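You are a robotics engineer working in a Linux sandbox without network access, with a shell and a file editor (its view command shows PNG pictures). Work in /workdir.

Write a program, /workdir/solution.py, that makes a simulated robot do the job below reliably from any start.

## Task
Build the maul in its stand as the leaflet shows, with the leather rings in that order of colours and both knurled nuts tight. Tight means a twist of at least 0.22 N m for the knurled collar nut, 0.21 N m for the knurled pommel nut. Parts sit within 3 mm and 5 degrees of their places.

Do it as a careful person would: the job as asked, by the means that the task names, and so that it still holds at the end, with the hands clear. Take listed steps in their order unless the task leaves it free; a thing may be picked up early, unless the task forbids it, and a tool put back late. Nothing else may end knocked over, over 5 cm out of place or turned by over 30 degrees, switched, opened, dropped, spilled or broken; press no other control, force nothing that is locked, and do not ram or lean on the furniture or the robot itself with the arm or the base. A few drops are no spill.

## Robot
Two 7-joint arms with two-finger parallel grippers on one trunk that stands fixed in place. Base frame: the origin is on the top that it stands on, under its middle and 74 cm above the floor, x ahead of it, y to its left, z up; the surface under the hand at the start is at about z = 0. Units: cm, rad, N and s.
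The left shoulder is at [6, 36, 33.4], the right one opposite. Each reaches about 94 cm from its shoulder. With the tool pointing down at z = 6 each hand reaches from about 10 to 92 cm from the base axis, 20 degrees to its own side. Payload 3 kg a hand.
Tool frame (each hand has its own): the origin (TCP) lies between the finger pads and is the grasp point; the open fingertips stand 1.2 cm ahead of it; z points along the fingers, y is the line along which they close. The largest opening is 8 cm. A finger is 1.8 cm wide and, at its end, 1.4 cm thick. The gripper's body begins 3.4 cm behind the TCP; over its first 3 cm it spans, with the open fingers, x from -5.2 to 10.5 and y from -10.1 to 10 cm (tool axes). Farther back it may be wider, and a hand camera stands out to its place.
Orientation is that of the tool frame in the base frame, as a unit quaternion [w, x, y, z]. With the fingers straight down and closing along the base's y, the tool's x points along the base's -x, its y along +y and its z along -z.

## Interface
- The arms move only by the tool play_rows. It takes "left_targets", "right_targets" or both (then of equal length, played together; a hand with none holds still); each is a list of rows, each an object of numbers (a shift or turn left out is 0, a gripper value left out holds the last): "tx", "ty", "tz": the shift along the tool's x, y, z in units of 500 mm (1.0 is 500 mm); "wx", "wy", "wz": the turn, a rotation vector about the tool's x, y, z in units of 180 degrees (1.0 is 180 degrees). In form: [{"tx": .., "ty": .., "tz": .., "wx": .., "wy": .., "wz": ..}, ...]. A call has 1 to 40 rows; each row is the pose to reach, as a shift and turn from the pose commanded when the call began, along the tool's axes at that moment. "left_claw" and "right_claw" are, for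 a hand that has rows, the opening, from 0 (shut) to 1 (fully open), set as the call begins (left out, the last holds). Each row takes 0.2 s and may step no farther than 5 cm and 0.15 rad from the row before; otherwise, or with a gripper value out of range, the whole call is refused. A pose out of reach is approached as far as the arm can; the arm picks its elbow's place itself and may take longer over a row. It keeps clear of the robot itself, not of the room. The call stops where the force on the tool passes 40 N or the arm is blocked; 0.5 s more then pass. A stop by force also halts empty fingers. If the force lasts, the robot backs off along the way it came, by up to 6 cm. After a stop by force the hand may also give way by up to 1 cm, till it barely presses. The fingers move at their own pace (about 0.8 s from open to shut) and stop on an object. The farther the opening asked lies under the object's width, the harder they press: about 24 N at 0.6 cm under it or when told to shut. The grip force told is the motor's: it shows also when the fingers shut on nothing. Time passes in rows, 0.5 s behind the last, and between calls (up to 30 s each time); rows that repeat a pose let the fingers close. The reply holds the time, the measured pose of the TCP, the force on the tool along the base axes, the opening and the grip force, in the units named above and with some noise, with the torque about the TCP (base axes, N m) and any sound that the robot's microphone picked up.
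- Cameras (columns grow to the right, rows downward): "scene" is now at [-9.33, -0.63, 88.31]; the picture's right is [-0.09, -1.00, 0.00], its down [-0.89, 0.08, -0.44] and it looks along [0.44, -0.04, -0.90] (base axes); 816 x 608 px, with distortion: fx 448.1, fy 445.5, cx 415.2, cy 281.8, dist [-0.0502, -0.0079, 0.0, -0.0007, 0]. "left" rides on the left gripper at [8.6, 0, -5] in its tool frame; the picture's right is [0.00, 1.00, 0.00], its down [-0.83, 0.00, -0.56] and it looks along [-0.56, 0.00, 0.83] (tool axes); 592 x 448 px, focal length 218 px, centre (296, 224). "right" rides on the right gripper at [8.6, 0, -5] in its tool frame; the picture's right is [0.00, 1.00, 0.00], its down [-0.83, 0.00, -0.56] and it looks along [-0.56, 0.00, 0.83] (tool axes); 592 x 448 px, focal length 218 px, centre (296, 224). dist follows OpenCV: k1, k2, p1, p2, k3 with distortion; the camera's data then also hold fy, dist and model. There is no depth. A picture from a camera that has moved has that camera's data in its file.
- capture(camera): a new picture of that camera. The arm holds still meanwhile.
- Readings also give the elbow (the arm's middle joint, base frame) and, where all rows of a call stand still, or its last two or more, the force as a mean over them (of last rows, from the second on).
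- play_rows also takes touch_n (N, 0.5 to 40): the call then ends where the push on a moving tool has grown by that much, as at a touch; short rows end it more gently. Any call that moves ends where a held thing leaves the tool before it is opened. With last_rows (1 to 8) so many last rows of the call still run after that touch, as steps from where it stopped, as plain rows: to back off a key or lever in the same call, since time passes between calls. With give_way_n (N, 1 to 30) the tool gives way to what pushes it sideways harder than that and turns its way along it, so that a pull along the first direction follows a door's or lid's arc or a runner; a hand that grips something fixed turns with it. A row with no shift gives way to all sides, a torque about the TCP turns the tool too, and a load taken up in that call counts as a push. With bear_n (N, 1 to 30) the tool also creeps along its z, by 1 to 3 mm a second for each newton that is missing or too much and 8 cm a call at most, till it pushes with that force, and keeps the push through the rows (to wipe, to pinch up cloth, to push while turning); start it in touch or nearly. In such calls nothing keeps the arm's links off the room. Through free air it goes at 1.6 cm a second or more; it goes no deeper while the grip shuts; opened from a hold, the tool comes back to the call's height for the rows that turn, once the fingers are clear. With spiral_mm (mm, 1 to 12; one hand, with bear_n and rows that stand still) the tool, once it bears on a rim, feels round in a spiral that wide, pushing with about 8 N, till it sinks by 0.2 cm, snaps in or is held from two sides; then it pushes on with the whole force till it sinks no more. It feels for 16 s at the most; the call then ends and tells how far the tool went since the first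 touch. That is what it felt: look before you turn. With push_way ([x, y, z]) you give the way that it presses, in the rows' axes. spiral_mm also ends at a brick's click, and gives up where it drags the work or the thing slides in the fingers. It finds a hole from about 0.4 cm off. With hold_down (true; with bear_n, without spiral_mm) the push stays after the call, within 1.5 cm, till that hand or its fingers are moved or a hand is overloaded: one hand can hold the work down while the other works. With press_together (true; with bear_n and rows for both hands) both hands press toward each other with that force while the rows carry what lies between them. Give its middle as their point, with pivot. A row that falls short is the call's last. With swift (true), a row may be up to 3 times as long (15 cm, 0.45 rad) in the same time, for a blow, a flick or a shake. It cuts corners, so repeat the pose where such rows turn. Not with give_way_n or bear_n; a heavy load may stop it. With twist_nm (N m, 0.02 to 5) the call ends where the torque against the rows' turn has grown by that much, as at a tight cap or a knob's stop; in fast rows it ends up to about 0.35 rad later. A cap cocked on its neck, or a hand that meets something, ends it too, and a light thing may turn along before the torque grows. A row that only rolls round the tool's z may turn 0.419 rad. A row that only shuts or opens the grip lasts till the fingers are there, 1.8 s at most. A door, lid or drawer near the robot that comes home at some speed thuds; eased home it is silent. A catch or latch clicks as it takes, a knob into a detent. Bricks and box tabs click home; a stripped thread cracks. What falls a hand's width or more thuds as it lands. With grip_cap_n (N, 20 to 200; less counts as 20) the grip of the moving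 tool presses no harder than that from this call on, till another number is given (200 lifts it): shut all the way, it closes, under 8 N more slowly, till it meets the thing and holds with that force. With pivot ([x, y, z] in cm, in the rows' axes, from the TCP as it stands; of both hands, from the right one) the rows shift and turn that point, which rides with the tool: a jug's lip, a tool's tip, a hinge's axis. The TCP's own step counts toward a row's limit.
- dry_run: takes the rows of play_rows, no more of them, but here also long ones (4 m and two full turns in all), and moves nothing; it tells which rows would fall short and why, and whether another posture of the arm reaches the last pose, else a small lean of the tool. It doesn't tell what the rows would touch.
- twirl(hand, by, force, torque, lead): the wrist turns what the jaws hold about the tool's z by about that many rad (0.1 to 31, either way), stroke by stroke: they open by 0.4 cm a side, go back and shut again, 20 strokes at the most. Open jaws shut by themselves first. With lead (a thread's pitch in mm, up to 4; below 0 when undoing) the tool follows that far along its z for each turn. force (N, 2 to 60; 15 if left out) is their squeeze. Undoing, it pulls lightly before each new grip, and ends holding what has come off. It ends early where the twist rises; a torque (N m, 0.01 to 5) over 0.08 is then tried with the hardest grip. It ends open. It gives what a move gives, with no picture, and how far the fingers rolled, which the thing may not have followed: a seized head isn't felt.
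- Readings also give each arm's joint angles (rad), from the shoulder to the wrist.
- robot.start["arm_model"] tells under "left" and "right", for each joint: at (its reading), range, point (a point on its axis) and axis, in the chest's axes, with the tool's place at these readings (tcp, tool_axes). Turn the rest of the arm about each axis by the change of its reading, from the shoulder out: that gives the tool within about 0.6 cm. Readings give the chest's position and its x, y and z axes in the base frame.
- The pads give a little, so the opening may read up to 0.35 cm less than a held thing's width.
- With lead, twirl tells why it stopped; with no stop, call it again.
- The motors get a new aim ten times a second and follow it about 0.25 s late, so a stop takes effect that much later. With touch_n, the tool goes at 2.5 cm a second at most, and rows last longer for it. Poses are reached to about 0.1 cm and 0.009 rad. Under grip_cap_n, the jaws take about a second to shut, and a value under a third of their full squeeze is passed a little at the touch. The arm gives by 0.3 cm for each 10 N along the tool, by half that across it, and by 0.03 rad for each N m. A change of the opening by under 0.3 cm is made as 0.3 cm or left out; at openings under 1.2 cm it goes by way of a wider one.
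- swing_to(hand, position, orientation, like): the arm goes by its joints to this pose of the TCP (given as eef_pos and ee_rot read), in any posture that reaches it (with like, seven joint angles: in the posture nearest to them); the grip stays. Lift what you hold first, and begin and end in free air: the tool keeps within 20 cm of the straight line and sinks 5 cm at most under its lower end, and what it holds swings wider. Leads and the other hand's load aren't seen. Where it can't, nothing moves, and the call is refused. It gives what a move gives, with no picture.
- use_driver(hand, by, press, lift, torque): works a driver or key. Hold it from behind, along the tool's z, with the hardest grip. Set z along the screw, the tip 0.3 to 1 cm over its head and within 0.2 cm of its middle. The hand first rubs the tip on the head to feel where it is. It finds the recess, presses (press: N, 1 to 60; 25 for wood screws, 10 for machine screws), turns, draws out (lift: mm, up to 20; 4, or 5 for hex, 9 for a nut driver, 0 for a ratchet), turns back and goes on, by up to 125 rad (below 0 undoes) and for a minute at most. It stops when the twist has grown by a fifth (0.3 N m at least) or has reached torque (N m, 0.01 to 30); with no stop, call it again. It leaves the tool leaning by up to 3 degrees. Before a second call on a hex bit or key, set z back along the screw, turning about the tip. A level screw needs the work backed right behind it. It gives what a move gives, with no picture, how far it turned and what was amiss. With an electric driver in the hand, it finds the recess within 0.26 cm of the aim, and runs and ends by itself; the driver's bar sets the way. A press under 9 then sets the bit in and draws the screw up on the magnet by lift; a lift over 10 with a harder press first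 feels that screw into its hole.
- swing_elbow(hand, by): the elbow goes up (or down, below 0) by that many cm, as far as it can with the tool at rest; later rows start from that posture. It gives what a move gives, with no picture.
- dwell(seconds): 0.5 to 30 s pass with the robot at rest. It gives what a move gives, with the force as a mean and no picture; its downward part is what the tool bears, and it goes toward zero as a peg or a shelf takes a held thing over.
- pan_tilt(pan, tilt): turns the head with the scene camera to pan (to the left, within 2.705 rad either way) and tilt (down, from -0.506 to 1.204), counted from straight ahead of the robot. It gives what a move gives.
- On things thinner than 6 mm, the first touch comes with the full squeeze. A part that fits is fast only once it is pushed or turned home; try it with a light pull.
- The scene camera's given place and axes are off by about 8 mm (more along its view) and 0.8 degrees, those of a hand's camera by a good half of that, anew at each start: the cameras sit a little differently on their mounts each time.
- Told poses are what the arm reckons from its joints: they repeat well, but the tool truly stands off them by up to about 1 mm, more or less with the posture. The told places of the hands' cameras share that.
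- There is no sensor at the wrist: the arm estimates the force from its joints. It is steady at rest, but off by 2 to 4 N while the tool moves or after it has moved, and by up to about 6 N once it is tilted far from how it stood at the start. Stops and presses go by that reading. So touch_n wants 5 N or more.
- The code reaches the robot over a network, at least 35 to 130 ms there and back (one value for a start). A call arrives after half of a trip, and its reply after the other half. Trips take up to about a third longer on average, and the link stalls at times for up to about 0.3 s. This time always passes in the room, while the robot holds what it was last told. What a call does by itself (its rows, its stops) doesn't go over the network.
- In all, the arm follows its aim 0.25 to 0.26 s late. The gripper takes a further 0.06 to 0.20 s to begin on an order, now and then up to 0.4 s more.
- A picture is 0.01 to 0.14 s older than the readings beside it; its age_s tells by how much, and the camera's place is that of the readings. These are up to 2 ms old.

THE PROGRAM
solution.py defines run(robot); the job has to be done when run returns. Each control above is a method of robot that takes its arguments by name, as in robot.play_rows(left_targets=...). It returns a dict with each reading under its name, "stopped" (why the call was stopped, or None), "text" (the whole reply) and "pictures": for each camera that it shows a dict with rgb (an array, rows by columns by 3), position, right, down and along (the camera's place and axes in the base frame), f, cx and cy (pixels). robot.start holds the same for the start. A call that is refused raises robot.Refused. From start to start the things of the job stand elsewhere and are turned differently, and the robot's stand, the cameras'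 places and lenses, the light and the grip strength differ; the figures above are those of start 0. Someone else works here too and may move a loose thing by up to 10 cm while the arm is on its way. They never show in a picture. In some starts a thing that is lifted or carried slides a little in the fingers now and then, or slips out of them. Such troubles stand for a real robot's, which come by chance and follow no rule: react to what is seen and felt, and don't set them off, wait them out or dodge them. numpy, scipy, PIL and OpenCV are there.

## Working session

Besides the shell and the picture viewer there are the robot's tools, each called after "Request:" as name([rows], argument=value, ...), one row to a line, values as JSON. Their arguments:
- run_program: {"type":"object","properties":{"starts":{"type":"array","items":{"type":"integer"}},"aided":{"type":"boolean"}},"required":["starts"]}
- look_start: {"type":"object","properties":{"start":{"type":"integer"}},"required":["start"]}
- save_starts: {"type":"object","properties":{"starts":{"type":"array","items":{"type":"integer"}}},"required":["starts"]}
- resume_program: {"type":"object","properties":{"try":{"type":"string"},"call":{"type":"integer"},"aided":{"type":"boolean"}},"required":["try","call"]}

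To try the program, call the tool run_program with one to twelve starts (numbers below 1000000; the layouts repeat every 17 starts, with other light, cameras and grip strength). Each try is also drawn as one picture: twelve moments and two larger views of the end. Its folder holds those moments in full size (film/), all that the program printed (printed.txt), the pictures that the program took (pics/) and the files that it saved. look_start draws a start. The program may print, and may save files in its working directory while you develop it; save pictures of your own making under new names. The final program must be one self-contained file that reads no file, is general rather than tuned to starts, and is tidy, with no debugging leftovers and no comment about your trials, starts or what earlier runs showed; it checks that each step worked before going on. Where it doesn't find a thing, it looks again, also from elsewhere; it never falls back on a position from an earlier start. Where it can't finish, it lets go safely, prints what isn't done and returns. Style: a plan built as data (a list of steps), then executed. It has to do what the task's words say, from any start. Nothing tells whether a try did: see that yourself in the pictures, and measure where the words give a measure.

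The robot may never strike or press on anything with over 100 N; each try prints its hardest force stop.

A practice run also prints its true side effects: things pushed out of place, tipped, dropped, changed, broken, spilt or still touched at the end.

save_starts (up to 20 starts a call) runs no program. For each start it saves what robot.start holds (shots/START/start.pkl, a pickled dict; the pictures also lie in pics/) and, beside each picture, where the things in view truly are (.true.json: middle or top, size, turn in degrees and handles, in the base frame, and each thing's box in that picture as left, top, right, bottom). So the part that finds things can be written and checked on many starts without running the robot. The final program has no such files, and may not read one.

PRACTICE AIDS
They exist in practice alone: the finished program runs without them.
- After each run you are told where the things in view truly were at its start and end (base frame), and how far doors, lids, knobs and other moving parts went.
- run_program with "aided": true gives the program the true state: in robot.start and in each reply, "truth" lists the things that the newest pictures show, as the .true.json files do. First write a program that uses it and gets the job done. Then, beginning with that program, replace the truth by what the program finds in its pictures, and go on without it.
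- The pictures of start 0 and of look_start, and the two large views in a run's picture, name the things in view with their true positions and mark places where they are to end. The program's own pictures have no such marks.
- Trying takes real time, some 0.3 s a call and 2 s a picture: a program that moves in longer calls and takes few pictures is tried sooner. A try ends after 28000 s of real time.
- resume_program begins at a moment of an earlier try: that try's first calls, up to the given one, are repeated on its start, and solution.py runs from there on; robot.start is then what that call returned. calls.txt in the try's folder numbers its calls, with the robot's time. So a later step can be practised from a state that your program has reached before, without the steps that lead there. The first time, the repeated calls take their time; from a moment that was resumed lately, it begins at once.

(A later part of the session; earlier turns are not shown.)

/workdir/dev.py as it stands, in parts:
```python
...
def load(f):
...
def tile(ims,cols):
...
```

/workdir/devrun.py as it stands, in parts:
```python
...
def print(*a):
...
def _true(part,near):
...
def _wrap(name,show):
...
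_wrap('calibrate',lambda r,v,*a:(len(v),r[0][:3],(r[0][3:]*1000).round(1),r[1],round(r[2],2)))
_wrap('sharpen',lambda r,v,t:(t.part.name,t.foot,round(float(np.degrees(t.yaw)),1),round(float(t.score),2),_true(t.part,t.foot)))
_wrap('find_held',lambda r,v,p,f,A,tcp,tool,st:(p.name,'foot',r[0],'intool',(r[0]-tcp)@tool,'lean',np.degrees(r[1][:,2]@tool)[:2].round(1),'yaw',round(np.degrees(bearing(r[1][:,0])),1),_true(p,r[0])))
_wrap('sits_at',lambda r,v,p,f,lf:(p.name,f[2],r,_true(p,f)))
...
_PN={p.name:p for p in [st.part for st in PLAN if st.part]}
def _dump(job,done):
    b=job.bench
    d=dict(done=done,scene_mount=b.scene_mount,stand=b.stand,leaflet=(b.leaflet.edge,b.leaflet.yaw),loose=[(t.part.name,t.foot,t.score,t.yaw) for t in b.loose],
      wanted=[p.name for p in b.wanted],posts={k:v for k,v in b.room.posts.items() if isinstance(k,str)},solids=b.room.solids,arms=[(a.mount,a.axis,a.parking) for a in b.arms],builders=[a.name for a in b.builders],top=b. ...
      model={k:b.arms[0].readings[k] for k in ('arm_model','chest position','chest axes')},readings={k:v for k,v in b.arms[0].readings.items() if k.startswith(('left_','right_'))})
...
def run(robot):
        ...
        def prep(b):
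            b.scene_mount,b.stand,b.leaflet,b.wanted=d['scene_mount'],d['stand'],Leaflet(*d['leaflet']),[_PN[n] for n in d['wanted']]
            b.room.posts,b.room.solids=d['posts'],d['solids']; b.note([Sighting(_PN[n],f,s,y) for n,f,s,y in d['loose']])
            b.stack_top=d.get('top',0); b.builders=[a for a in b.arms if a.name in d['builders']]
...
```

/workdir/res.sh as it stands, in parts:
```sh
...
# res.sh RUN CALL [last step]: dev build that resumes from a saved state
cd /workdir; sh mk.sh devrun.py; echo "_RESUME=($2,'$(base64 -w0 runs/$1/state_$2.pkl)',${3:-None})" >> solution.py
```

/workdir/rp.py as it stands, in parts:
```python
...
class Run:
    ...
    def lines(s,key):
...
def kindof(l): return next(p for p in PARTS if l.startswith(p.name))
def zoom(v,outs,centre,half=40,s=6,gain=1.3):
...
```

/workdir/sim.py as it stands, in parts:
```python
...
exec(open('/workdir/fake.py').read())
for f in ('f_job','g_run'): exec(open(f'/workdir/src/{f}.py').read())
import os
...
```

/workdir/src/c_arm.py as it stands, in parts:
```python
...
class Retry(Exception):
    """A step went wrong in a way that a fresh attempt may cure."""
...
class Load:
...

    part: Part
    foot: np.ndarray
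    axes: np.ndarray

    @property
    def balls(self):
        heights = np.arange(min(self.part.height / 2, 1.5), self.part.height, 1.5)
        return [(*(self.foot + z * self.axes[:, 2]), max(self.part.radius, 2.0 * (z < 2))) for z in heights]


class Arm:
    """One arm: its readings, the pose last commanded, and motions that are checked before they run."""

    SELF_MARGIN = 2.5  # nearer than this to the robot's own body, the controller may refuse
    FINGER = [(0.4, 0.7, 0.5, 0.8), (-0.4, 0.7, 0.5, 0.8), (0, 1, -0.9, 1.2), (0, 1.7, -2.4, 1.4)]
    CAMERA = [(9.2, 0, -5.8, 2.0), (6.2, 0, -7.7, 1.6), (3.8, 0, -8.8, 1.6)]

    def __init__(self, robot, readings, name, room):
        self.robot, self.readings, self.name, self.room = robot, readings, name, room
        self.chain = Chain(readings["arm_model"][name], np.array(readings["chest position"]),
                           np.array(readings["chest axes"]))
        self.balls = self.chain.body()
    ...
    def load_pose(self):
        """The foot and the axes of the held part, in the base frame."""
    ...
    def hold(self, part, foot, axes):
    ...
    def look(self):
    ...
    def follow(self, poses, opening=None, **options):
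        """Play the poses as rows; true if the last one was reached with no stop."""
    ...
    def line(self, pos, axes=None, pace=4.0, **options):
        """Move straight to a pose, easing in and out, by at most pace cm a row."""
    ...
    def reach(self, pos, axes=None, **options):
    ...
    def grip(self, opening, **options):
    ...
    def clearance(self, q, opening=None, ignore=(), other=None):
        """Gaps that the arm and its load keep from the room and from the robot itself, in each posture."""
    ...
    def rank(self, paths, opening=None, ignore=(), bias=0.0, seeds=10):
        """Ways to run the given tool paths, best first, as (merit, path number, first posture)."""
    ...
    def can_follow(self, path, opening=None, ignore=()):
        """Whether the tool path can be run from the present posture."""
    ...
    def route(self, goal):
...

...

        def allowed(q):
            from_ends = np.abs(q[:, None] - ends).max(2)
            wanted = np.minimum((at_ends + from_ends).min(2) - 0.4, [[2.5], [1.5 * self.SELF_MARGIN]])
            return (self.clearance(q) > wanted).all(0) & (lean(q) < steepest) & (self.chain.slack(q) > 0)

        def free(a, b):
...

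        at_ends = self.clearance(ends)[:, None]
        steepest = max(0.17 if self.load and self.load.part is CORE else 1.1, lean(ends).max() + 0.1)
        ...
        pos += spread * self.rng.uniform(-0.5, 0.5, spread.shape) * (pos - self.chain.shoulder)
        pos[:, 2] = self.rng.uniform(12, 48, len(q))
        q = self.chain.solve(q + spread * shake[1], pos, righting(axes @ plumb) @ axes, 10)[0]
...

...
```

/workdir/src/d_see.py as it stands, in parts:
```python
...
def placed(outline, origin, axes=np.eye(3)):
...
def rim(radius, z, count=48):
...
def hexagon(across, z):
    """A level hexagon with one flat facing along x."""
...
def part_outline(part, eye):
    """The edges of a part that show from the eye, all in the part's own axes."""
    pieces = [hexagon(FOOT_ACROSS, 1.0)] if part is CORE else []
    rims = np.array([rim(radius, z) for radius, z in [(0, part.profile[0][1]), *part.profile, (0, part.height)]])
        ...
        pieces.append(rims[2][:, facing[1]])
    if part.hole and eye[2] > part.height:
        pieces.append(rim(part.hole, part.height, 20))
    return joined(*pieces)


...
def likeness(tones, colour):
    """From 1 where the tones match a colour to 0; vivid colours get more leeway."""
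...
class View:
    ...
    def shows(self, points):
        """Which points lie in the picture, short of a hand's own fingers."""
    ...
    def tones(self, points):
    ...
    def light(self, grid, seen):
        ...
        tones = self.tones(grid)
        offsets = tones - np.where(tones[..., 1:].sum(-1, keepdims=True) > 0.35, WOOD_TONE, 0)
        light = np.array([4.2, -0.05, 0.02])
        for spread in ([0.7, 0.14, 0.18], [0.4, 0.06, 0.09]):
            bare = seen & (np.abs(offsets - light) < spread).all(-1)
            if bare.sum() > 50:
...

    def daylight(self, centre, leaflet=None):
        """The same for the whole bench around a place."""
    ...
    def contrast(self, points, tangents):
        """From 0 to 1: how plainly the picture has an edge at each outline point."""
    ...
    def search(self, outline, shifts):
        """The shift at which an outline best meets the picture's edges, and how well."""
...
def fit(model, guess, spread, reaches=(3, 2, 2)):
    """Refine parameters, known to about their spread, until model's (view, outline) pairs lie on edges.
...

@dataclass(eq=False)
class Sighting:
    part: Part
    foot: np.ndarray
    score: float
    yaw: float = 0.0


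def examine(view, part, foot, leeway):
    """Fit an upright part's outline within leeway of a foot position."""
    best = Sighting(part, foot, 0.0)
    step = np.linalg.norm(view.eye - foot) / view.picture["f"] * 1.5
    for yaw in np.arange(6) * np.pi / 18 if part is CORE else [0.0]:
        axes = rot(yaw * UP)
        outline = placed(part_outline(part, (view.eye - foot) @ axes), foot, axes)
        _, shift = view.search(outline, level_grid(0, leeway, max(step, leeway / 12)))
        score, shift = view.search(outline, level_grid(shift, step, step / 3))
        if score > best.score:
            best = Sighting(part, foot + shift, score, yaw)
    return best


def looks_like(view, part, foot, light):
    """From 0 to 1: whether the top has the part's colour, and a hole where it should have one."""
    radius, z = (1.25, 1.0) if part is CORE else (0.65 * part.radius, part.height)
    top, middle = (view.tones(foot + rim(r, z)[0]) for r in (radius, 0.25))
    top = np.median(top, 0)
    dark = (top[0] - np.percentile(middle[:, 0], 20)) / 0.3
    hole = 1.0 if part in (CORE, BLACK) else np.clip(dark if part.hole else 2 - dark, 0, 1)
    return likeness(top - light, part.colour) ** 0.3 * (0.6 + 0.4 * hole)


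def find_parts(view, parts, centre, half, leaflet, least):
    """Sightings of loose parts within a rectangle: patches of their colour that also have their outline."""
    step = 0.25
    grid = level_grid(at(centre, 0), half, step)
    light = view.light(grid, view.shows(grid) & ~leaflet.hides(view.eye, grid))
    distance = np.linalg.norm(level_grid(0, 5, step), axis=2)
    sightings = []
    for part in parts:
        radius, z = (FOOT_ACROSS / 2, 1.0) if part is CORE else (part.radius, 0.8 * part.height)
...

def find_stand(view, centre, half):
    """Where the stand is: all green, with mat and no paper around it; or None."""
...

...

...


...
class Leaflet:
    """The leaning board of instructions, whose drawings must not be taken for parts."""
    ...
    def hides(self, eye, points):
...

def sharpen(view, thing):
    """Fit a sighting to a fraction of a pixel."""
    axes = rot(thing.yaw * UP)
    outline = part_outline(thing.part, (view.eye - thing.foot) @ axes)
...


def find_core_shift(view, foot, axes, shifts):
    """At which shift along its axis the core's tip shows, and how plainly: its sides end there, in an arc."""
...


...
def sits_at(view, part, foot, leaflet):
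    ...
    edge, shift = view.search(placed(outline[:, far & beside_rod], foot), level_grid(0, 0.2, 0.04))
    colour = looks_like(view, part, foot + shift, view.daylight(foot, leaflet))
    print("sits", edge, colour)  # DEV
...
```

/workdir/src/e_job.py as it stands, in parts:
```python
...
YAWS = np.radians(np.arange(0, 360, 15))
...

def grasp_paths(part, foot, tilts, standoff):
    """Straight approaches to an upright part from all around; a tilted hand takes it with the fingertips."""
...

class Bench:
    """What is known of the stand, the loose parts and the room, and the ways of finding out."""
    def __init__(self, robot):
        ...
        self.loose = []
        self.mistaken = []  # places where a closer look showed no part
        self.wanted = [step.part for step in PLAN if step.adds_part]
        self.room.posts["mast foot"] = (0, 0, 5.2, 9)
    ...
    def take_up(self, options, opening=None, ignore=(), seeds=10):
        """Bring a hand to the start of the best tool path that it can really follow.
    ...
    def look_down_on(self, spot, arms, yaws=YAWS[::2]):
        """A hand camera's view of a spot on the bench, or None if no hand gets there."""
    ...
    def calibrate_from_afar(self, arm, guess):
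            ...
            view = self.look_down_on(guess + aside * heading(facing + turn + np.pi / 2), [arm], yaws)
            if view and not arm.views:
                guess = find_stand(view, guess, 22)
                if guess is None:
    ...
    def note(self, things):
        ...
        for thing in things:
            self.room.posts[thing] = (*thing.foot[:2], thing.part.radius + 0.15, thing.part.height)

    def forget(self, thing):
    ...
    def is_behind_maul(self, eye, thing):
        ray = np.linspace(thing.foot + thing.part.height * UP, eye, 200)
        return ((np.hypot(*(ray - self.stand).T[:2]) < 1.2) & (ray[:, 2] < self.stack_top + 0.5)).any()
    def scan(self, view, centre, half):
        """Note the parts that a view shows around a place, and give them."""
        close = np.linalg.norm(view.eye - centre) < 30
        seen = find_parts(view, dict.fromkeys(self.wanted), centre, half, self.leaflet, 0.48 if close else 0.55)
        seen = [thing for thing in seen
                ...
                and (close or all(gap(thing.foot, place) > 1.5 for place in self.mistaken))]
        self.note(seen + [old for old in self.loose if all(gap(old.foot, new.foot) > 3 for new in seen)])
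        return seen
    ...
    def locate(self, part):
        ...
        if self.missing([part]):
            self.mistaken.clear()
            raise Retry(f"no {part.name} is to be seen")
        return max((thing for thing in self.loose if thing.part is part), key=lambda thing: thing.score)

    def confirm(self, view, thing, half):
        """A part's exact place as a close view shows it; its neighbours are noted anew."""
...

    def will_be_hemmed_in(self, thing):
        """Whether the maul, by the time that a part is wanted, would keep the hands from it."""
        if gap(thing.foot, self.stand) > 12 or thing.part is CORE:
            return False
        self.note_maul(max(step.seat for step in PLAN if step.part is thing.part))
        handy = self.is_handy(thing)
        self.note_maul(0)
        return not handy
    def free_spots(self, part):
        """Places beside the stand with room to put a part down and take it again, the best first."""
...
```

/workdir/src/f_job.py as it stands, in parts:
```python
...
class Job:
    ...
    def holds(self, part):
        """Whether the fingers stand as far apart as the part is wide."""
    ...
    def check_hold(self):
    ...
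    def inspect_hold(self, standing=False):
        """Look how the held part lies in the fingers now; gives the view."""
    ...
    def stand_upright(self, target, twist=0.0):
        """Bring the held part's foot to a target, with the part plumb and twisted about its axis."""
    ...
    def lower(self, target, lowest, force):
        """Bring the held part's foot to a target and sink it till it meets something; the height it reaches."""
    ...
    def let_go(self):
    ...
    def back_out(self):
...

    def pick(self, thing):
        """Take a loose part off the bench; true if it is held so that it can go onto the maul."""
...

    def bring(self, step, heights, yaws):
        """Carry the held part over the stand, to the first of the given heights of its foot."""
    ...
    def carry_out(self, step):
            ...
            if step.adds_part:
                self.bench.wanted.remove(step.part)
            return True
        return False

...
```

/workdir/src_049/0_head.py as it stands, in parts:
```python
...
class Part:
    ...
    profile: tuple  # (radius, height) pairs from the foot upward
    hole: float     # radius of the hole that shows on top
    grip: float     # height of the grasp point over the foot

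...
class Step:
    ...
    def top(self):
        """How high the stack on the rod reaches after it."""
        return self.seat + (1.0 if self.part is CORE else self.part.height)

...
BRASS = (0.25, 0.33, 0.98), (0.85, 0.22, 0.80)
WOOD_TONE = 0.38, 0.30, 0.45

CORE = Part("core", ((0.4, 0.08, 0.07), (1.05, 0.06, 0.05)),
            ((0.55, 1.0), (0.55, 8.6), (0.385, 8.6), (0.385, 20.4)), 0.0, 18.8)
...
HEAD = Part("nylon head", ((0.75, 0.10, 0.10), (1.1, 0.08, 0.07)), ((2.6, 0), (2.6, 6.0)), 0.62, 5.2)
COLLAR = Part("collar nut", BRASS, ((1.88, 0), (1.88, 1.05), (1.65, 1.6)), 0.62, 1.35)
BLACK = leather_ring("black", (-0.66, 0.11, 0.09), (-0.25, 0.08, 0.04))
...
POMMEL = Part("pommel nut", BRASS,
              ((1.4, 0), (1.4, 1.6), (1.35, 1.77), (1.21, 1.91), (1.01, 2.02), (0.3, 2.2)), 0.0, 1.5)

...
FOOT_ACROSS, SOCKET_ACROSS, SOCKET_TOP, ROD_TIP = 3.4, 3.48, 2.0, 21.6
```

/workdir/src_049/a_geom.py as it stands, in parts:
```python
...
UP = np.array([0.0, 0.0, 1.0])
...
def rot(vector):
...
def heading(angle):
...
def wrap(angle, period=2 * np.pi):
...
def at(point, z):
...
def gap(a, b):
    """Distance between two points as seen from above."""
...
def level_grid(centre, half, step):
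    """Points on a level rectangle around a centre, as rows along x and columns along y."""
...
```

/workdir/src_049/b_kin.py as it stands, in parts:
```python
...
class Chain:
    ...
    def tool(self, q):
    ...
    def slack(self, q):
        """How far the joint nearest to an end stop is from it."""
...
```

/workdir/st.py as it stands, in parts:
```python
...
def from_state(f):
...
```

```bash
cd /workdir
cat > ed.py <<'EOF'
def sub(p,a,b):
    p='/workdir/src/'+p+'.py'; s=open(p).read(); assert s.count(a)==1,(p,s.count(a),a); open(p,'w').write(s.replace(a,b))
def block(p,start,end,new):
    p='/workdir/src/'+p+'.py'; s=open(p).read(); assert s.count(start)==1,(p,start); a=s.index(start); b=s.index(end,a) if end else len(s); open(p,'w').write(s[:a]+new+s[b:])
EOF
python - <<'EOF'
from ed import *
# parts
sub('0_head',"    hole: float     # radius of the hole that shows on top\n","    hole: float     # radius of its bore\n")
sub('0_head','''    @property
    def opening(self):''','''    @property
    def bulk(self):
        """Radius and height of its body; of the core, that is its foot."""
        return (FOOT_ACROSS / 2, 1.0) if self is CORE else (self.radius, self.height)

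    @property
    def falls(self):
        """The angles at which it can come to rest when it has toppled."""
        return [np.pi / 2 + 0.068 * (self is CORE)] + [np.pi] * (self in (COLLAR, POMMEL))

    @property
    def period(self):
        """The turn after which it looks the same, lying on its side."""
        return np.pi if len(self.profile) == 2 else 2 * np.pi

    @property
    def opening(self):''')
sub('0_head',"        return self.seat + (1.0 if self.part is CORE else self.part.height)","        return self.seat + self.part.bulk[1]")
sub('0_head',"(0.3, 2.2)), 0.0, 1.5)","(0.3, 2.2)), 0.43, 1.5)")
# outlines
sub('d_see',"pieces = [hexagon(FOOT_ACROSS, 1.0)] if part is CORE else []","pieces = [hexagon(FOOT_ACROSS, float(eye[2] > 0))] if part is CORE else []")
sub('d_see','''    if part.hole and eye[2] > part.height:
        pieces.append(rim(part.hole, part.height, 20))
''','''    if part.hole and (eye[2] < 0 or eye[2] > part.height and part is not POMMEL):
        pieces.append(rim(part.hole, part.height * (eye[2] > 0), 20))
''')
block('d_see','''        offsets = tones - np.where(tones[..., 1:]''','''            bare = seen &''','''        casts = level_grid(0, 0.28, 0.02).reshape(-1, 3)[:, [2, 0, 1]]
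        samples = tones[seen][::seen.sum() // 1000 + 1] - USUAL_LIGHT - casts[:, None]
        votes = sum((np.abs(samples - ground) < [0.7, 0.03, 0.04]).all(-1).sum(1) for ground in (0, WOOD_TONE))
        light = USUAL_LIGHT + casts[np.argmax(votes * (1 - 5 * (casts ** 2).sum(1)))]
        offsets = tones - np.where((tones - light)[..., 1:].sum(-1, keepdims=True) > 0.38, WOOD_TONE, 0)
        for spread in ([0.7, 0.06, 0.09], [0.4, 0.06, 0.09]):
''')
sub('0_head',"WOOD_TONE = 0.38, 0.30, 0.45\n","WOOD_TONE = 0.38, 0.30, 0.45\nUSUAL_LIGHT = 4.2, -0.05, 0.02  # the mat's own tone in a picture with no colour cast\n")
block('d_see','@dataclass(eq=False)\nclass Sighting','def find_stand','''@dataclass(eq=False)
class Sighting:
    part: Part
    foot: np.ndarray   # where it rests on the bench
    score: float
    yaw: float = 0.0
    fall: float = 0.0  # how far it has toppled toward its yaw

    @property
    def lies(self):
        return 0 < self.fall < np.pi

    @property
    def size(self):
        """Radius and height of the room that it takes."""
        radius, height = self.part.bulk
        return (np.hypot(radius, height / 2), 2 * radius) if self.lies else (self.part.radius, self.part.height)

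    @property
    def pose(self):
        """The middle of the part's own foot, and its axes."""
        radius, height = self.part.bulk
        axes = rot(self.yaw * UP) @ rot([0, self.fall, 0])
        return self.foot + np.abs(axes[2]) @ [radius, 0, height / 2] * UP - height / 2 * axes[:, 2], axes

    def outline(self, view):
        origin, axes = self.pose
        return placed(part_outline(self.part, (view.eye - origin) @ axes), origin, axes)


def sharpen(view, thing):
    """Fit a sighting to a fraction of a pixel."""
    outline = placed(thing.outline(view), -thing.foot)
    found, _ = fit(lambda values: [(view, placed(outline, at(values, 0), rot(values[2] * UP)))],
                   [*thing.foot[:2], 0], np.array([0.5, 0.5, 0.2 if thing.part is CORE or thing.lies else 1e-3]))
    thing.foot, thing.yaw = at(found, 0), thing.yaw + found[2]


def examine(view, part, foot, fall):
    """Fit a part's outline near a place, toppled by the given angle and turned any way."""
    step, leeway = np.linalg.norm(view.eye - foot) / view.picture["f"] * 1.5, 2.4 if part is HEAD else 1.2
    yaws, sparse = np.arange(6) * np.pi / 18 if part is CORE else [0.0], 1
    if 0 < fall < np.pi:
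        yaws, sparse = np.arange(0, part.period, 0.03 if part is CORE else 0.15), 3
    options = [Sighting(part, foot, 0.0, yaw, fall) for yaw in yaws]
    for thing in options:
        outline = thing.outline(view)
        _, shift = view.search(outline[:, ::sparse], level_grid(0, leeway, max(step, leeway / 12)))
        thing.score, shift = view.search(outline, level_grid(shift, step, step / 3))
        thing.foot = foot + shift
    options = sorted(options, key=lambda thing: -thing.score)[:3]
    for thing in options:
        if thing.lies:
            sharpen(view, thing)
            thing.score = view.contrast(*thing.outline(view)).mean()
    return max(options, key=lambda thing: thing.score)


def looks_like(view, thing, light):
    """From 0 to 1: whether the top has the part's colour, and a hole where it should have one."""
    part = thing.part
    radius, z = (0.3, 1.75 * part.bulk[0]) if thing.lies else (0.65 * part.bulk[0], part.bulk[1])
    top, middle = (view.tones(thing.foot + rim(r, z)[0]) for r in (radius, 0.25))
    top = np.median(top, 0)
    dark = (top[0] - np.percentile(middle[:, 0], 20)) / 0.3
    closed = part is POMMEL and not thing.fall
    hole = 1.0 if part in (CORE, BLACK) or thing.lies else np.clip(2 - dark if closed else dark, 0, 1)
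    return likeness(top - light, part.colour) ** 0.3 * (0.6 + 0.4 * hole)


def find_parts(view, parts, upset, centre, half, leaflet, least):
    """Sightings of loose parts within a rectangle: patches of their colour that also have their outline.

    The upset ones among them are also sought lying on their side or upside down."""
    step = 0.25
    grid = level_grid(at(centre, 0), half, step)
    light = view.light(grid, view.shows(grid) & ~leaflet.hides(view.eye, grid))
    distance = np.linalg.norm(level_grid(0, 5, step), axis=2)
    sightings = []
    for part, fall in [(part, fall) for part in parts for fall in [0.0] + part.falls * (part in upset)]:
        radius, height = part.bulk
        tops = grid + (radius if 0 < fall < np.pi else 0.8 * height) * UP
        seen = view.shows(tops) & ~leaflet.hides(view.eye, tops)
        inside, around = distance < radius, (distance > radius + 0.8) & (distance < radius + 1.8)
        kernel = np.float32(inside / inside.sum() - 0.7 * around / around.sum())
        patch = cv2.filter2D(likeness(view.tones(tops) - light, part.colour) * seen, -1, kernel)
        peaks = np.argwhere((patch == maximum_filter(patch, 13)) & (patch > 0.12) & seen)
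        for cell in sorted(map(tuple, peaks), key=lambda cell: -patch[cell])[:9]:
            sighting = examine(view, part, grid[cell], fall)
            sighting.score *= looks_like(view, sighting, light[cell]) * (0.95 if fall else 1)
            sightings.append(sighting)
    kept = []
    for sighting in sorted(sightings, key=lambda sighting: -sighting.score):
        if sighting.score > least and all(gap(sighting.foot, other.foot) > 2.6 for other in kept):
            kept.append(sighting)
    return kept


''')
block('d_see','''def sharpen(view, thing):
    """Fit a sighting to a fraction of a pixel."""
    axes =''','def find_core_shift','')
sub('d_see',"looks_like(view, part, foot + shift, view.daylight(foot, leaflet))","looks_like(view, Sighting(part, foot + shift, edge), view.daylight(foot, leaflet))")
# route floor
sub('c_arm','''        def allowed(q):
            from_ends = np.abs(q[:, None] - ends).max(2)
            wanted = np.minimum((at_ends + from_ends).min(2) - 0.4, [[2.5], [1.5 * self.SELF_MARGIN]])
            return (self.clearance(q) > wanted).all(0) & (lean(q) < steepest) & (self.chain.slack(q) > 0)
''','''        def margins(q):
            pos, axes = self.chain.tool(q)
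            lowest = pos[:, 2] + np.minimum(axes[:, 2] @ self.load.foot if self.load else 0, -1.5)
            return np.array([*self.clearance(q), lowest])

        def allowed(q):
            from_ends = np.abs(q[:, None] - ends).max(2)
            wanted = np.minimum((at_ends + from_ends).min(2) - 0.4, [[2.5], [1.5 * self.SELF_MARGIN], [5.0]])
            return (margins(q) > wanted).all(0) & (lean(q) < steepest) & (self.chain.slack(q) > 0)
''')
sub('c_arm',"at_ends = self.clearance(ends)[:, None]","at_ends = margins(ends)[:, None]")
sub('c_arm',"pos[:, 2] = self.rng.uniform(12, 48, len(q))","pos[:, 2] = self.rng.uniform(12 + (self.load.part.grip if self.load else 0), 48, len(q))")
# bench
block('e_job','def grasp_paths','class Bench','''def grasp_path(thing, yaw, tilt, standoff):
    """A straight approach to a part; a tilted hand takes it with the fingertips."""
    part, (foot, own), axes = thing.part, thing.pose, tool_axes(yaw, tilt)
    point = foot + own[:, 2] * (max(part.height / 2, part.height - 1.6) if thing.fall else part.grip)
    height = max(point[2], 1.2 * np.cos(tilt) + 0.9 * abs(np.sin(tilt)) + 0.13)
    grasp = at(point, height) - np.clip(tilt, -0.5, 0.5) * heading(yaw)
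    path = [(grasp - back * axes[:, 2], axes) for back in (standoff, 7.5, 4.5, 2, 0)]
    if part is CORE and thing.lies:
        # It goes on to raise the tip about the edge of the foot, and to back off.
        edge, hinge = at(foot, 0), np.cross(heading(thing.yaw), UP)
        path += [(edge + 0.4 * UP + turn @ (grasp - edge), turn @ axes)
                 for turn in rot(np.linspace(0, thing.fall, 24)[:, None] * hinge)]
        path.append((path[-1][0] - 6 * path[-1][1][:, 2], path[-1][1]))
    return path


''')
sub('e_job','''        self.mistaken = []  # places where a closer look showed no part
''','''        self.mistaken = []  # places where no part could be had after all
        self.upset = set()  # parts that may have toppled
''')
sub('e_job',"            if view and not arm.views:\n","            if view and not arm.views and self.stand is None:\n")
sub('e_job',"self.room.posts[thing] = (*thing.foot[:2], thing.part.radius + 0.15, thing.part.height)","self.room.posts[thing] = (*thing.foot[:2], thing.size[0] + 0.15, thing.size[1])")
sub('e_job',"thing.foot + thing.part.height * UP, eye, 200)","thing.foot + thing.size[1] * UP, eye, 200)")
block('e_job','        seen = find_parts(view, dict','        self.note(seen +','''        parts = dict.fromkeys(self.wanted)
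        seen = [thing for thing in find_parts(view, parts, self.upset, centre, half, self.leaflet, 0.48 if close else 0.55)
                if (np.abs(thing.foot - self.stand)[:2] > [4.3, 6.7]).any() and gap(thing.foot, (0, 0)) > 6
                and not self.is_behind_maul(view.eye, thing)
                and (close or all(gap(thing.foot, place) > 1.5 for place in self.mistaken))]
''')
sub('e_job','''            self.mistaken.clear()
''','''            self.mistaken.clear()
            self.upset.add(part)
''')
block('e_job','    def confirm(self','    def will_be_hemmed_in','''    def give_up_on(self, thing, reason):
        self.forget(thing)
        self.mistaken.append(thing.foot)
        raise Retry(reason)

    def confirm(self, view, thing, half):
        """A part's exact place as a close view shows it; its neighbours are noted anew."""
        for seen in self.scan(view, thing.foot, half):
            turn = wrap(seen.yaw - thing.yaw, thing.part.period)
            if (seen.part is thing.part and seen.fall == thing.fall and gap(seen.foot, thing.foot) < 1.2
                    and abs(turn) * seen.lies < 0.3):
                seen.yaw = thing.yaw + turn
                sharpen(view, seen)
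                return seen
        return self.give_up_on(thing, f"the {thing.part.name} is not where it was seen")

    def approach(self, thing):
        """Bring a hand to the start of a way to grasp a part; the arm and that way.

        The hand stays as upright as it can, but leans over a toppled part so as to be able to turn it up."""
        part = thing.part
        steep = [-0.78, 0.7, -1.0] if part is HEAD else [-0.78]
        choices = [([0], 13.5), ([0, 0.26, -0.26], 8), ([0.5, -0.5], 8), (steep, 8)]
        if thing.fall:
            choices = [([-0.78, 0.45], 8), ([-0.5, 0.26], 8), ([-0.01, 0.01], 8)]
        for tilts, standoff in choices:
            ways = [(yaw, tilt) for tilt in tilts for yaw in ([thing.yaw + np.pi * (tilt > 0)] if thing.lies else YAWS)]
            paths, bias = [grasp_path(thing, *way, standoff) for way in ways], np.abs(ways) @ [0, -3]
            options = [(arm, paths, bias + 6 * (arm in self.builders)) for arm in self.hands]
            chosen = self.take_up(options, part.opening, [thing], 10 * len(tilts) + 10)
            if chosen:
                return chosen[0], paths[chosen[1]]
        return self.give_up_on(thing, f"no hand can get at the {part.name}")

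    def is_handy(self, thing):
        """Whether a hand that builds could take a part from straight above."""
        paths = [grasp_path(thing, yaw, 0, 8) for yaw in YAWS]
        return any(merit > 2 for arm in self.builders for merit, _, _ in arm.rank(paths, thing.part.opening, [thing]))

''')
# job
block('f_job','    def pick(self, thing):','    def bring(self','''    def close_on(self, part, grasp):
        arm = self.arm
        if not arm.line(*grasp, pace=0.5, touch_n=7):
            raise Retry(f"the fingers met something on their way to the {part.name}")
        arm.grip(0)
        self.bench.upset.add(part)
        if not self.holds(part):
            arm.grip(part.opening)
            raise Retry(f"the fingers missed the {part.name}")

    def pick(self, thing):
        """Take a loose part off the bench; true if it is held so that it can go onto the maul."""
        bench, part = self.bench, thing.part
        self.arm, path = arm, path = bench.approach(thing)
        for number, half in ((0, 13), (2, 6)):
            arm.reach(*path[number], opening=part.opening)
            self.way_out = [path[0]]
            expected, thing = thing, bench.confirm(arm.look(), thing, half)
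            turn = rot(thing.lies * (thing.yaw - expected.yaw) * UP)
            path = [(thing.foot + turn @ (pos - expected.foot), turn @ axes) for pos, axes in path]
            if not arm.can_follow(path[2:], part.opening, [thing]):
                raise Retry(f"the way to the {part.name} is not clear")
        arm.reach(*path[2])
        self.way_out = [path[0]]
        self.close_on(part, path[4])
        bench.forget(thing)
        (foot, axes), closing = thing.pose, arm.axes[:, 1]
        arm.hold(part, foot - closing * (closing @ (foot - arm.pos)), axes)
        self.gripped = arm.load
        self.inspect_hold(standing=True)
        self.gripped = arm.load
        self.back_out()
        self.check_hold()
        return arm.axes[2, 2] < -0.99 and arm in bench.builders and not thing.fall

    def put_down(self):
        """Set the held part down on a free spot, as upright as the hand can turn it, to be taken afresh."""
        arm, bench, part = self.arm, self.bench, self.gripped.part
        self.inspect_hold()
        plumb = np.arctan2(-arm.load.axes[0, 2], -arm.load.axes[2, 2])
        tilt = np.clip(plumb, *((-1.1, 0.75) if part is HEAD else (-0.85, 0.5)))
        lean = abs(plumb - tilt)
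        rest = part.radius * np.sin(lean) + part.height * max(-np.cos(lean), 0)
        for spot in bench.free_spots(part):
            paths = [[(at(spot, rest + z) - axes @ arm.load.foot, axes) for z in (12, 6, 0.2)]
                     for axes in (tool_axes(yaw, tilt) for yaw in YAWS)]
            if bench.take_up([(arm, paths, 0)], part.opening):
                break
        else:
            raise Retry(f"there is no place to put the {part.name} down")
        self.way_out = [arm.aim]
        self.inspect_hold()
        if not lean:
            self.stand_upright(at(spot, 2))
        if self.lower(at(spot, rest + 2), rest - 1.3, 6) < rest - 1.0:
            raise Retry(f"the {part.name} has not met the bench")
        thing = Sighting(part, at(arm.load_pose[0], 0), 1.0)
        self.let_go()
        bench.note(bench.loose + [thing])
        if not lean:
            bench.upset.discard(part)
        self.back_out()
        return thing

    def raise_core(self, thing):
        """Stand the fallen core up on its foot."""
        bench = self.bench
        view = bench.look_down_on(thing.foot + 8 * heading(thing.yaw), bench.hands)
        thing = bench.confirm(view, thing, 8) if view else thing
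        self.arm, path = arm, path = bench.approach(thing)
        arm.reach(*path[2], opening=CORE.opening)
        self.way_out = [path[0]]
        self.close_on(CORE, path[4])
        bench.forget(thing)
        if arm.follow(path[5:-1]):
            self.way_out = [path[-1]]
            arm.line(arm.aim[0] - 1.3 * UP, pace=0.4, touch_n=6)
        arm.grip(CORE.opening)
        self.back_out()
        return Sighting(CORE, thing.foot - 2.2 * heading(thing.yaw), 1.0)

    def fetch(self, part):
        """Get a part into a hand that points straight down, by way of a handier spot if need be."""
        thing = self.bench.locate(part)
        if part is CORE and thing.lies:
            thing = self.raise_core(thing)
            self.bench.note(self.bench.loose + [thing])
        if not (self.pick(thing) or self.pick(self.put_down())):
            raise Retry(f"the {part.name} cannot be taken from straight above")

''')
sub('f_job','''                self.bench.wanted.remove(step.part)
''','''                self.bench.wanted.remove(step.part)
                self.bench.upset.discard(step.part)
''')
sub('e_job','''        """Whether the maul, by the time that a part is wanted, would keep the hands from it."""
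        if gap(thing.foot, self.stand) > 12 or thing.part is CORE:
            return False
''','''        """Whether the maul, by the time that a part is wanted, would keep the hands from it."""
        if gap(thing.foot, self.stand) > 12 or thing.part is CORE:
            return False
''')
sub('e_job',"        handy = self.is_handy(thing)\n","        handy = not thing.fall and self.is_handy(thing)\n")
s=open('devrun.py').read()
s=s.replace("(t.part.name,t.foot,t.score,t.yaw) for t in b.loose","(t.part.name,t.foot,t.score,t.yaw,t.fall) for t in b.loose").replace("Sighting(_PN[n],f,s,y) for n,f,s,y in d['loose']","Sighting(_PN[n],*r) for n,*r in d['loose']")
s=s.replace("_wrap('sharpen',lambda r,v,t:(t.part.name,t.foot,round(float(np.degrees(t.yaw)),1),round(float(t.score),2),_true(t.part,t.foot)))\n",
"""_cf=Bench.confirm
def _confirm(b,v,t,h):
    t=_cf(b,v,t,h); print(f'#{_SPY.n} sharpen',t.part.name,t.foot,round(float(np.degrees(t.yaw)),1),round(float(t.score),2),'fall',round(t.fall,2),_true(t.part,t.foot)); return t
Bench.confirm=_confirm
_wrap('find_parts',lambda r,v,p,u,*a:([(t.part.name[:5],t.foot[:2].round(1).tolist(),round(float(t.score),2),round(float(t.yaw),2),round(t.fall,1)) for t in r if t.part in u],))
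""")
open('devrun.py','w').write(s)
EOF
cat > t53.py <<'EOF'
from rp import *
import time
def show(R,k,part,p,half=13):
    v=R.view(k); t=time.process_time(); L=Leaflet(*R.state['leaflet']); out=[]
    for ups in ([],[part]):
        r=[x for x in find_parts(v,[part],ups,np.array(p,float),half,L,0.3) if gap(x.foot,p)<4]
        out+=[(x.foot[:2].round(2).tolist(),round(float(x.score),2),round(float(np.degrees(x.yaw))),round(x.fall,1)) for x in r[:1]]
    print(k,R.pic[k][-9:-4],round(np.linalg.norm(v.eye-p)),out,f'{time.process_time()-t:.1f}s')
    return [zoom(v,[x.outline(v)],x.foot+UP,int(np.clip(900/np.linalg.norm(v.eye-p)*v.picture['f']/218,20,80)),3) for x in r[:1]]
if __name__=='__main__':
    ims=[]
    R=Run('049_start106')
    for k in (196,203,205,212,215,217,219,222,224):
        if R.view(k).shows(np.array([27.4,33.9,2.6])): ims+=show(R,k,HEAD,(27.4,33.9,0))
    R=Run('049_start117')
    for k in (671,679,682,690,706,709,726,734,737):
        if R.view(k).shows(np.array([27.2,5.8,1.4])): ims+=show(R,k,POMMEL,(27.2,5.8,0))
    cv2.imwrite('v/a.png',tile([cv2.resize(np.ascontiguousarray(i),(200,200)) for i in ims],6))
EOF
python t53.py
```

```text
196 scene 103 [([27.26, 33.81], 0.82, 56, 1.6)] 0.6s
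203 right 41 [([27.31, 33.83], 0.77, 55, 1.6)] 0.2s
205 right 56 [([27.39, 33.88], 0.73, 56, 1.6)] 0.3s
215 _left 42 [([27.38, 33.86], 0.81, 56, 1.6)] 0.3s
217 _left 52 [([27.43, 33.8], 0.68, 57, 1.6)] 0.3s
222 _left 41 [([27.4, 33.88], 0.79, 56, 1.6)] 0.2s
671 scene 96 [([27.15, 5.7], 0.61, 0, 0.0), ([27.08, 5.71], 0.67, 0, 1.6)] 0.4s
679 right 22 [([27.36, 5.85], 0.52, 0, 0.0), ([27.15, 5.8], 0.64, 360, 1.6)] 0.3s
682 right 15 [([27.48, 5.66], 0.47, 0, 0.0), ([27.18, 5.79], 0.63, 359, 1.6)] 0.4s
690 scene 96 [([27.15, 5.7], 0.6, 0, 0.0), ([27.08, 5.71], 0.68, 0, 1.6)] 0.4s
706 _left 38 [([26.7, 4.76], 0.38, 0, 0.0), ([26.99, 5.68], 0.57, 0, 1.6)] 0.2s
709 _left 53 [([26.46, 5.31], 0.43, 0, 0.0), ([27.12, 5.73], 0.73, -4, 1.6)] 0.4s
726 scene 96 [([27.15, 5.7], 0.61, 0, 0.0), ([27.09, 5.73], 0.68, 1, 1.6)] 0.4s
734 right 22 [([27.36, 5.85], 0.53, 0, 0.0), ([27.12, 5.83], 0.62, 0, 1.6)] 0.3s
737 right 15 [([27.48, 5.7], 0.49, 0, 0.0), ([27.2, 5.83], 0.63, 0, 1.6)] 0.4s
```

View /workdir/v/a.png

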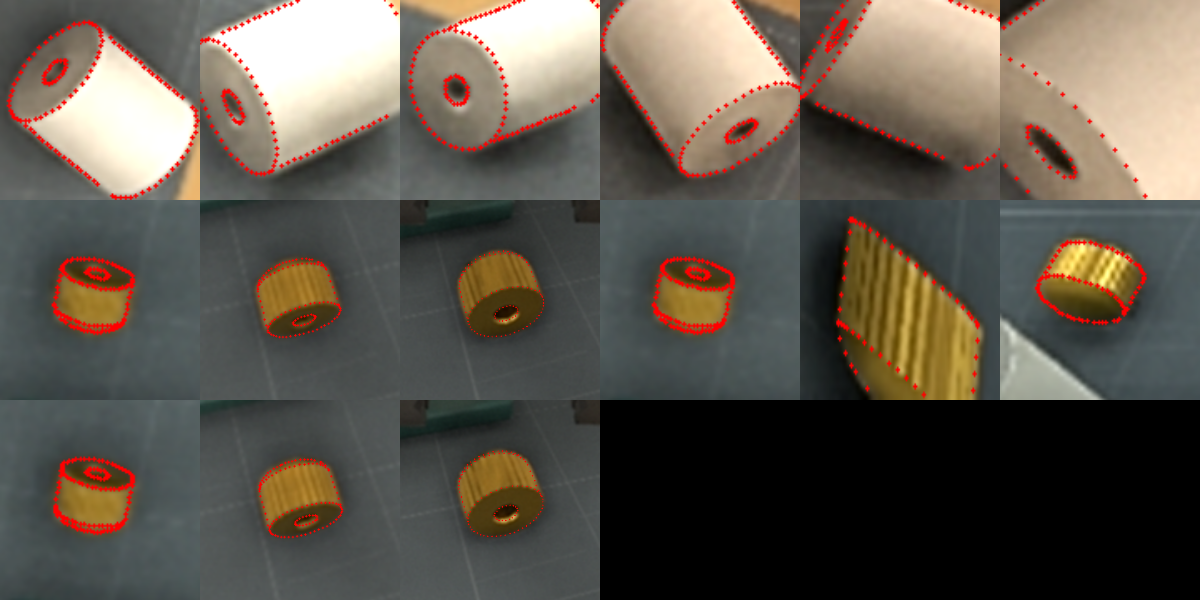

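```bash
cd /workdir && cat > t54.py <<'EOF'
from rp import *
import sys,collections
res=collections.defaultdict(list); bad=[]
for d in sys.argv[1:]:
    R=Run(d[5:]); L=Leaflet(*R.state['leaflet'])
    for k,l in R.lines('sharpen'):
        part=kindof(l); p=np.array([float(x) for x in re.search(r'\[(.*?)\]',l)[1].split()])
        if '117' in d and k>665: continue
        v=R.view(k); grid=level_grid(p,13,.25); light=np.median(v.light(grid,v.shows(grid)&~L.hides(v.eye,grid)),(0,1))
        sc=[]
        for fall in [0.0]+part.falls:
            t=examine(v,part,p,fall); sc.append(t.score*looks_like(v,t,light)*(.95 if fall else 1))
        res[part.name].append((sc[0],sc[0]-max(sc[1:])))
        if sc[0]-max(sc[1:])<0.04: bad.append((d[-3:],k,part.name,np.round(sc,2).tolist()))
for n,r in res.items(): r=np.array(r); print(n,len(r),'min score',r[:,0].min().round(2),'margin min/med',r[:,1].min().round(2),np.median(r[:,1]).round(2))
print(bad)
EOF
export OMP_NUM_THREADS=1 OPENBLAS_NUM_THREADS=1; (python t54.py runs/049_start10* > v/s1.txt 2>&1 & python t54.py runs/049_start11* > v/s2.txt 2>&1; wait); cat v/s1.txt v/s2.txt | cut -c1-900
cat > t55.py <<'EOF'
from rp import *
ns={}
for f in ('0_head','a_geom','d_see'): exec(open(f'/workdir/src_049/{f}.py').read(),ns)
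n=0;bad=[]
for d in sorted(glob.glob('runs/049*')+glob.glob('runs/046*')):
    R=Run(d[5:]); L=Leaflet(*R.state['leaflet']); ks=[(k,np.array([float(x) for x in re.search(r'\[(.*?)\]',l)[1].split()]),h) for i,(k,l) in enumerate(R.lines('sharpen')) for h in [(13,6)[i%2]]]
    ks+=[(k,R.state['stand'],25) for k,l in R.lines('sits_at')]+[(k,R.state['stand'],25) for k in list(R.pic)[:12]]
    for k,p,h in ks:
        v=R.view(k); g=level_grid(p,h,.5); s=v.shows(g)&~L.hides(v.eye,g)
        a=np.median(v.light(g,s),(0,1)); b=np.median(ns['View'].light(v,g,s),(0,1)); n+=1
        if (np.abs(a-b)>[.15,.03,.04]).any(): bad.append((d[-3:],k,h,a.round(2).tolist(),b.round(2).tolist()))
print(n,len(bad)); print(*bad[:25],sep='\n')
EOF
python t55.py; tail -5 runs/043_start53/printed.txt | cut -c1-200; ls runs/043_start53/*.pkl; ls -d runs/040*
```

```text
pommel nut 14 min score 0.69 margin min/med 0.18 0.22
core 12 min score 0.7 margin min/med 0.24 0.34
brass washer 12 min score 0.73 margin min/med 0.4 0.5
nylon head 13 min score 0.75 margin min/med 0.26 0.43
collar nut 11 min score 0.78 margin min/med 0.23 0.25
black leather ring 22 min score 0.62 margin min/med 0.26 0.35
cream leather ring 20 min score 0.69 margin min/med 0.24 0.37
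brown leather ring 44 min score 0.62 margin min/med 0.26 0.35
red leather ring 12 min score 0.68 margin min/med 0.29 0.36
butt plate 8 min score 0.65 margin min/med 0.29 0.34
[]
core 24 min score 0.62 margin min/med 0.2 0.41
brass washer 14 min score 0.69 margin min/med 0.37 0.47
nylon head 18 min score 0.69 margin min/med 0.24 0.33
collar nut 12 min score 0.72 margin min/med 0.18 0.24
black leather ring 30 min score 0.62 margin min/med 0.22 0.35
cream leather ring 27 min score 0.68 margin min/med 0.24 0.34
brown leather ring 62 min score 0.63 margin min/med 0.24 0.34
red leather ring 17 min score 0.65 margin min/med 0.25 0.36
butt plate 16 min score 0.61 margin min/med 0.27 0.34
pommel nut 12 min score 0.61 margin min/med 0.14 0.2
[]
1476 1
('112', 28, 25, [4.05, 0.12, 0.2], [3.9, 0.0, -0.03])
#277 no core is to be seen; trying again
#317 no core is to be seen; trying again
#357 no core is to be seen; trying again
#361 Not done: insert (core), thread (brass washer), thread (nylon head), thread (collar nut), tighten from the side (collar nut), thread (black leather ring), thread (cream leather ring), thread (bro
cpu 75 calls 362
runs/043_start53/state_69.pkl
runs/040_start1
runs/040_start2
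```

```bash
cd /workdir && grep -m3 ODD runs/043_start53/log.txt runs/040_start*/log.txt | cut -c1-220; grep ODD runs/043_start53/log.txt | tail -1 | cut -c1-200; head -4 runs/043_start53/printed.txt | cut -c1-120; tail -3 runs/040_start*/printed.txt | cut -c1-160; ls runs/040_start*/*.pkl | tr '\n' ' '; grep -h "tilt 9[0-9]\|tilt 8[0-9]" runs/040_start*/log.txt | head -3 | cut -c1-200
```

```text
runs/043_start53/log.txt:#95 ODD [('maul core', [35.8, -11.3, 1.1], 94)]
#95 ODD [('maul core', [35.8, -11.3, 1.1], 94)]
#95 the core is not where it was seen; trying again
#134 no core is to be seen; trying again
#169 the core is not where it was seen; trying again
#208 no core is to be seen; trying again
runs/040_start1/state_111.pkl runs/040_start1/state_133.pkl runs/040_start1/state_227.pkl runs/040_start1/state_38.pkl runs/040_start1/state_63.pkl runs/040_start1/state_90.pkl runs/040_start2/state_107.pkl runs/040_start2/state_130.pkl runs/040_start2/state_158.pkl runs/040_start2/state_179.pkl runs/040_start2/state_38.pkl runs/040_start2/state_519.pkl runs/040_start2/state_545.pkl runs/040_start2/state_574.pkl tail: option used in invalid context -- 3
```

```bash
cd /workdir && for s in 1 2; do grep "black" runs/040_start$s/log.txt | cut -c1-170 | tail -n 6; done; cat > t56.py <<'EOF'
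from t53 import *
R=Run('043_start53'); L=Leaflet(*R.state['leaflet']); ims=[]
for k in [k for k in R.pic if 95<=k<175]:
    v=R.view(k); p=np.array([35.8,-11.3,0])
    if not v.shows(p): continue
    t=time.process_time(); r=find_parts(v,[CORE],[CORE],p,20,L,0.4)
    print(k,R.pic[k][-9:-4],round(np.linalg.norm(v.eye-p)),[(x.foot[:2].round(2).tolist(),round(float(x.score),2),round(float(np.degrees(x.yaw)),1),round(x.fall,1)) for x in r[:3]],f'{time.process_time()-t:.1f}s')
    if r and len(ims)<6: ims.append(cv2.resize(np.ascontiguousarray(zoom(v,[r[0].outline(v)],p,90,3)),(330,330)))
cv2.imwrite('v/a.png',tile(ims,3))
EOF
python t56.py
```

```text
the black leather ring is not seen in its place; trying again
no hand can get at the black leather ring; trying again
no hand can get at the black leather ring; trying again
no hand can get at the black leather ring; trying again
no hand can get at the black leather ring; trying again
Stopped: the black leather ring could not be mounted. Not done: thread black leather ring, thread cream leather ring, thread brown leather ring, thread brown leather ring
#527 sharpen black leather ring [ 29.2  -29.49   0.  ] 0.0 0.56 TRUE [29.1, -29.6, 0.5] yaw 63.0 tilt 0 z [0.0, 1.0]
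#532 find_held black leather ring foot [ 29.04 -29.57  -0.12] intool [-0.15 -0.01  1.52] lean [0.6 0.6] yaw 0.0 q 0.76 TRUE [29.1, -29.6, 0.5] yaw 63.0 tilt 0 z [0.0, 1.0
#536 find_held black leather ring foot [31.03  9.42 23.85] intool [-0.17 -0.    1.54] lean [1.7 0.1] yaw 75.0 q 0.68 TRUE [31.0, 9.5, 24.5] yaw 138.0 tilt 0 z [24.0, 25.0
#540 find_held black leather ring foot [30.95  9.45 23.88] intool [-0.19 -0.01  1.5 ] lean [ 2.  -0.2] yaw 75.0 q 0.62 TRUE [30.9, 9.5, 24.5] yaw 138.0 tilt 0 z [24.0, 25
#545 find_on_rod black leather ring [10.53  0.73] TRUE [31.0, 9.5, 11.1] yaw 136.0 tilt 0 z [10.6, 11.6]
Stopped: the brown leather ring could not be mounted. Not done: thread brown leather ring, thread brown leather ring, thread red leather ring, thread brown leather ring, 
95 _left 40 [([30.42, -4.38], 0.69, 307.7, 1.6), ([45.3, -7.69], 0.56, 90.0, 1.6), ([45.2, 5.3], 0.51, 271.7, 1.6)] 4.8s
100 scene 100 [([29.79, -3.61], 0.8, 307.8, 1.6), ([45.11, -8.5], 0.62, 89.2, 1.6), ([44.67, 9.79], 0.59, 273.5, 1.6)] 4.7s
116 _left 39 [([29.79, -3.56], 0.6, 307.9, 1.6)] 3.1s
123 _left 67 [([29.91, -4.07], 0.66, 307.4, 1.6), ([45.46, 8.5], 0.56, 270.3, 1.6), ([50.58, -14.07], 0.53, 178.2, 1.6)] 4.3s
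125 _left 38 [([29.67, -3.64], 0.73, 307.9, 1.6)] 5.6s
127 _left 37 [([29.9, -3.6], 0.71, 307.5, 1.6), ([45.65, -2.82], 0.53, 91.7, 1.6)] 5.4s
132 _left 53 [([30.24, -4.46], 0.57, 308.3, 1.6), ([45.89, -3.4], 0.56, 291.8, 1.6), ([45.79, -6.56], 0.55, 298.1, 1.6)] 4.4s
134 _left 39 [([29.8, -3.62], 0.74, 307.8, 1.6), ([46.13, -8.31], 0.48, 337.1, 1.6)] 3.8s
140 scene 100 [([29.84, -3.59], 0.8, 307.5, 1.6), ([45.14, -8.52], 0.62, 89.4, 1.6), ([44.68, 9.78], 0.58, 273.5, 1.6)] 4.8s
156 _left 39 [([30.42, -4.4], 0.55, 308.1, 1.6)] 3.1s
163 _left 67 [([30.23, -4.6], 0.63, 307.7, 1.6), ([45.51, 8.26], 0.56, 270.1, 1.6), ([33.73, -5.86], 0.51, 305.0, 1.6)] 4.9s
165 _left 46 [([29.87, -3.61], 0.7, 306.7, 1.6), ([45.56, 3.93], 0.5, 0.0, 0.0), ([45.48, 9.64], 0.49, 270.2, 1.6)] 4.8s
169 _left 51 [([29.84, -4.0], 0.74, 308.0, 1.6), ([45.73, 9.06], 0.55, 269.1, 1.6), ([45.92, -2.91], 0.46, 0.0, 0.0)] 4.9s
174 scene 100 [([29.82, -3.6], 0.81, 307.6, 1.6), ([45.1, -8.53], 0.61, 89.3, 1.6), ([44.66, 9.77], 0.6, 273.6, 1.6)] 5.4s
```

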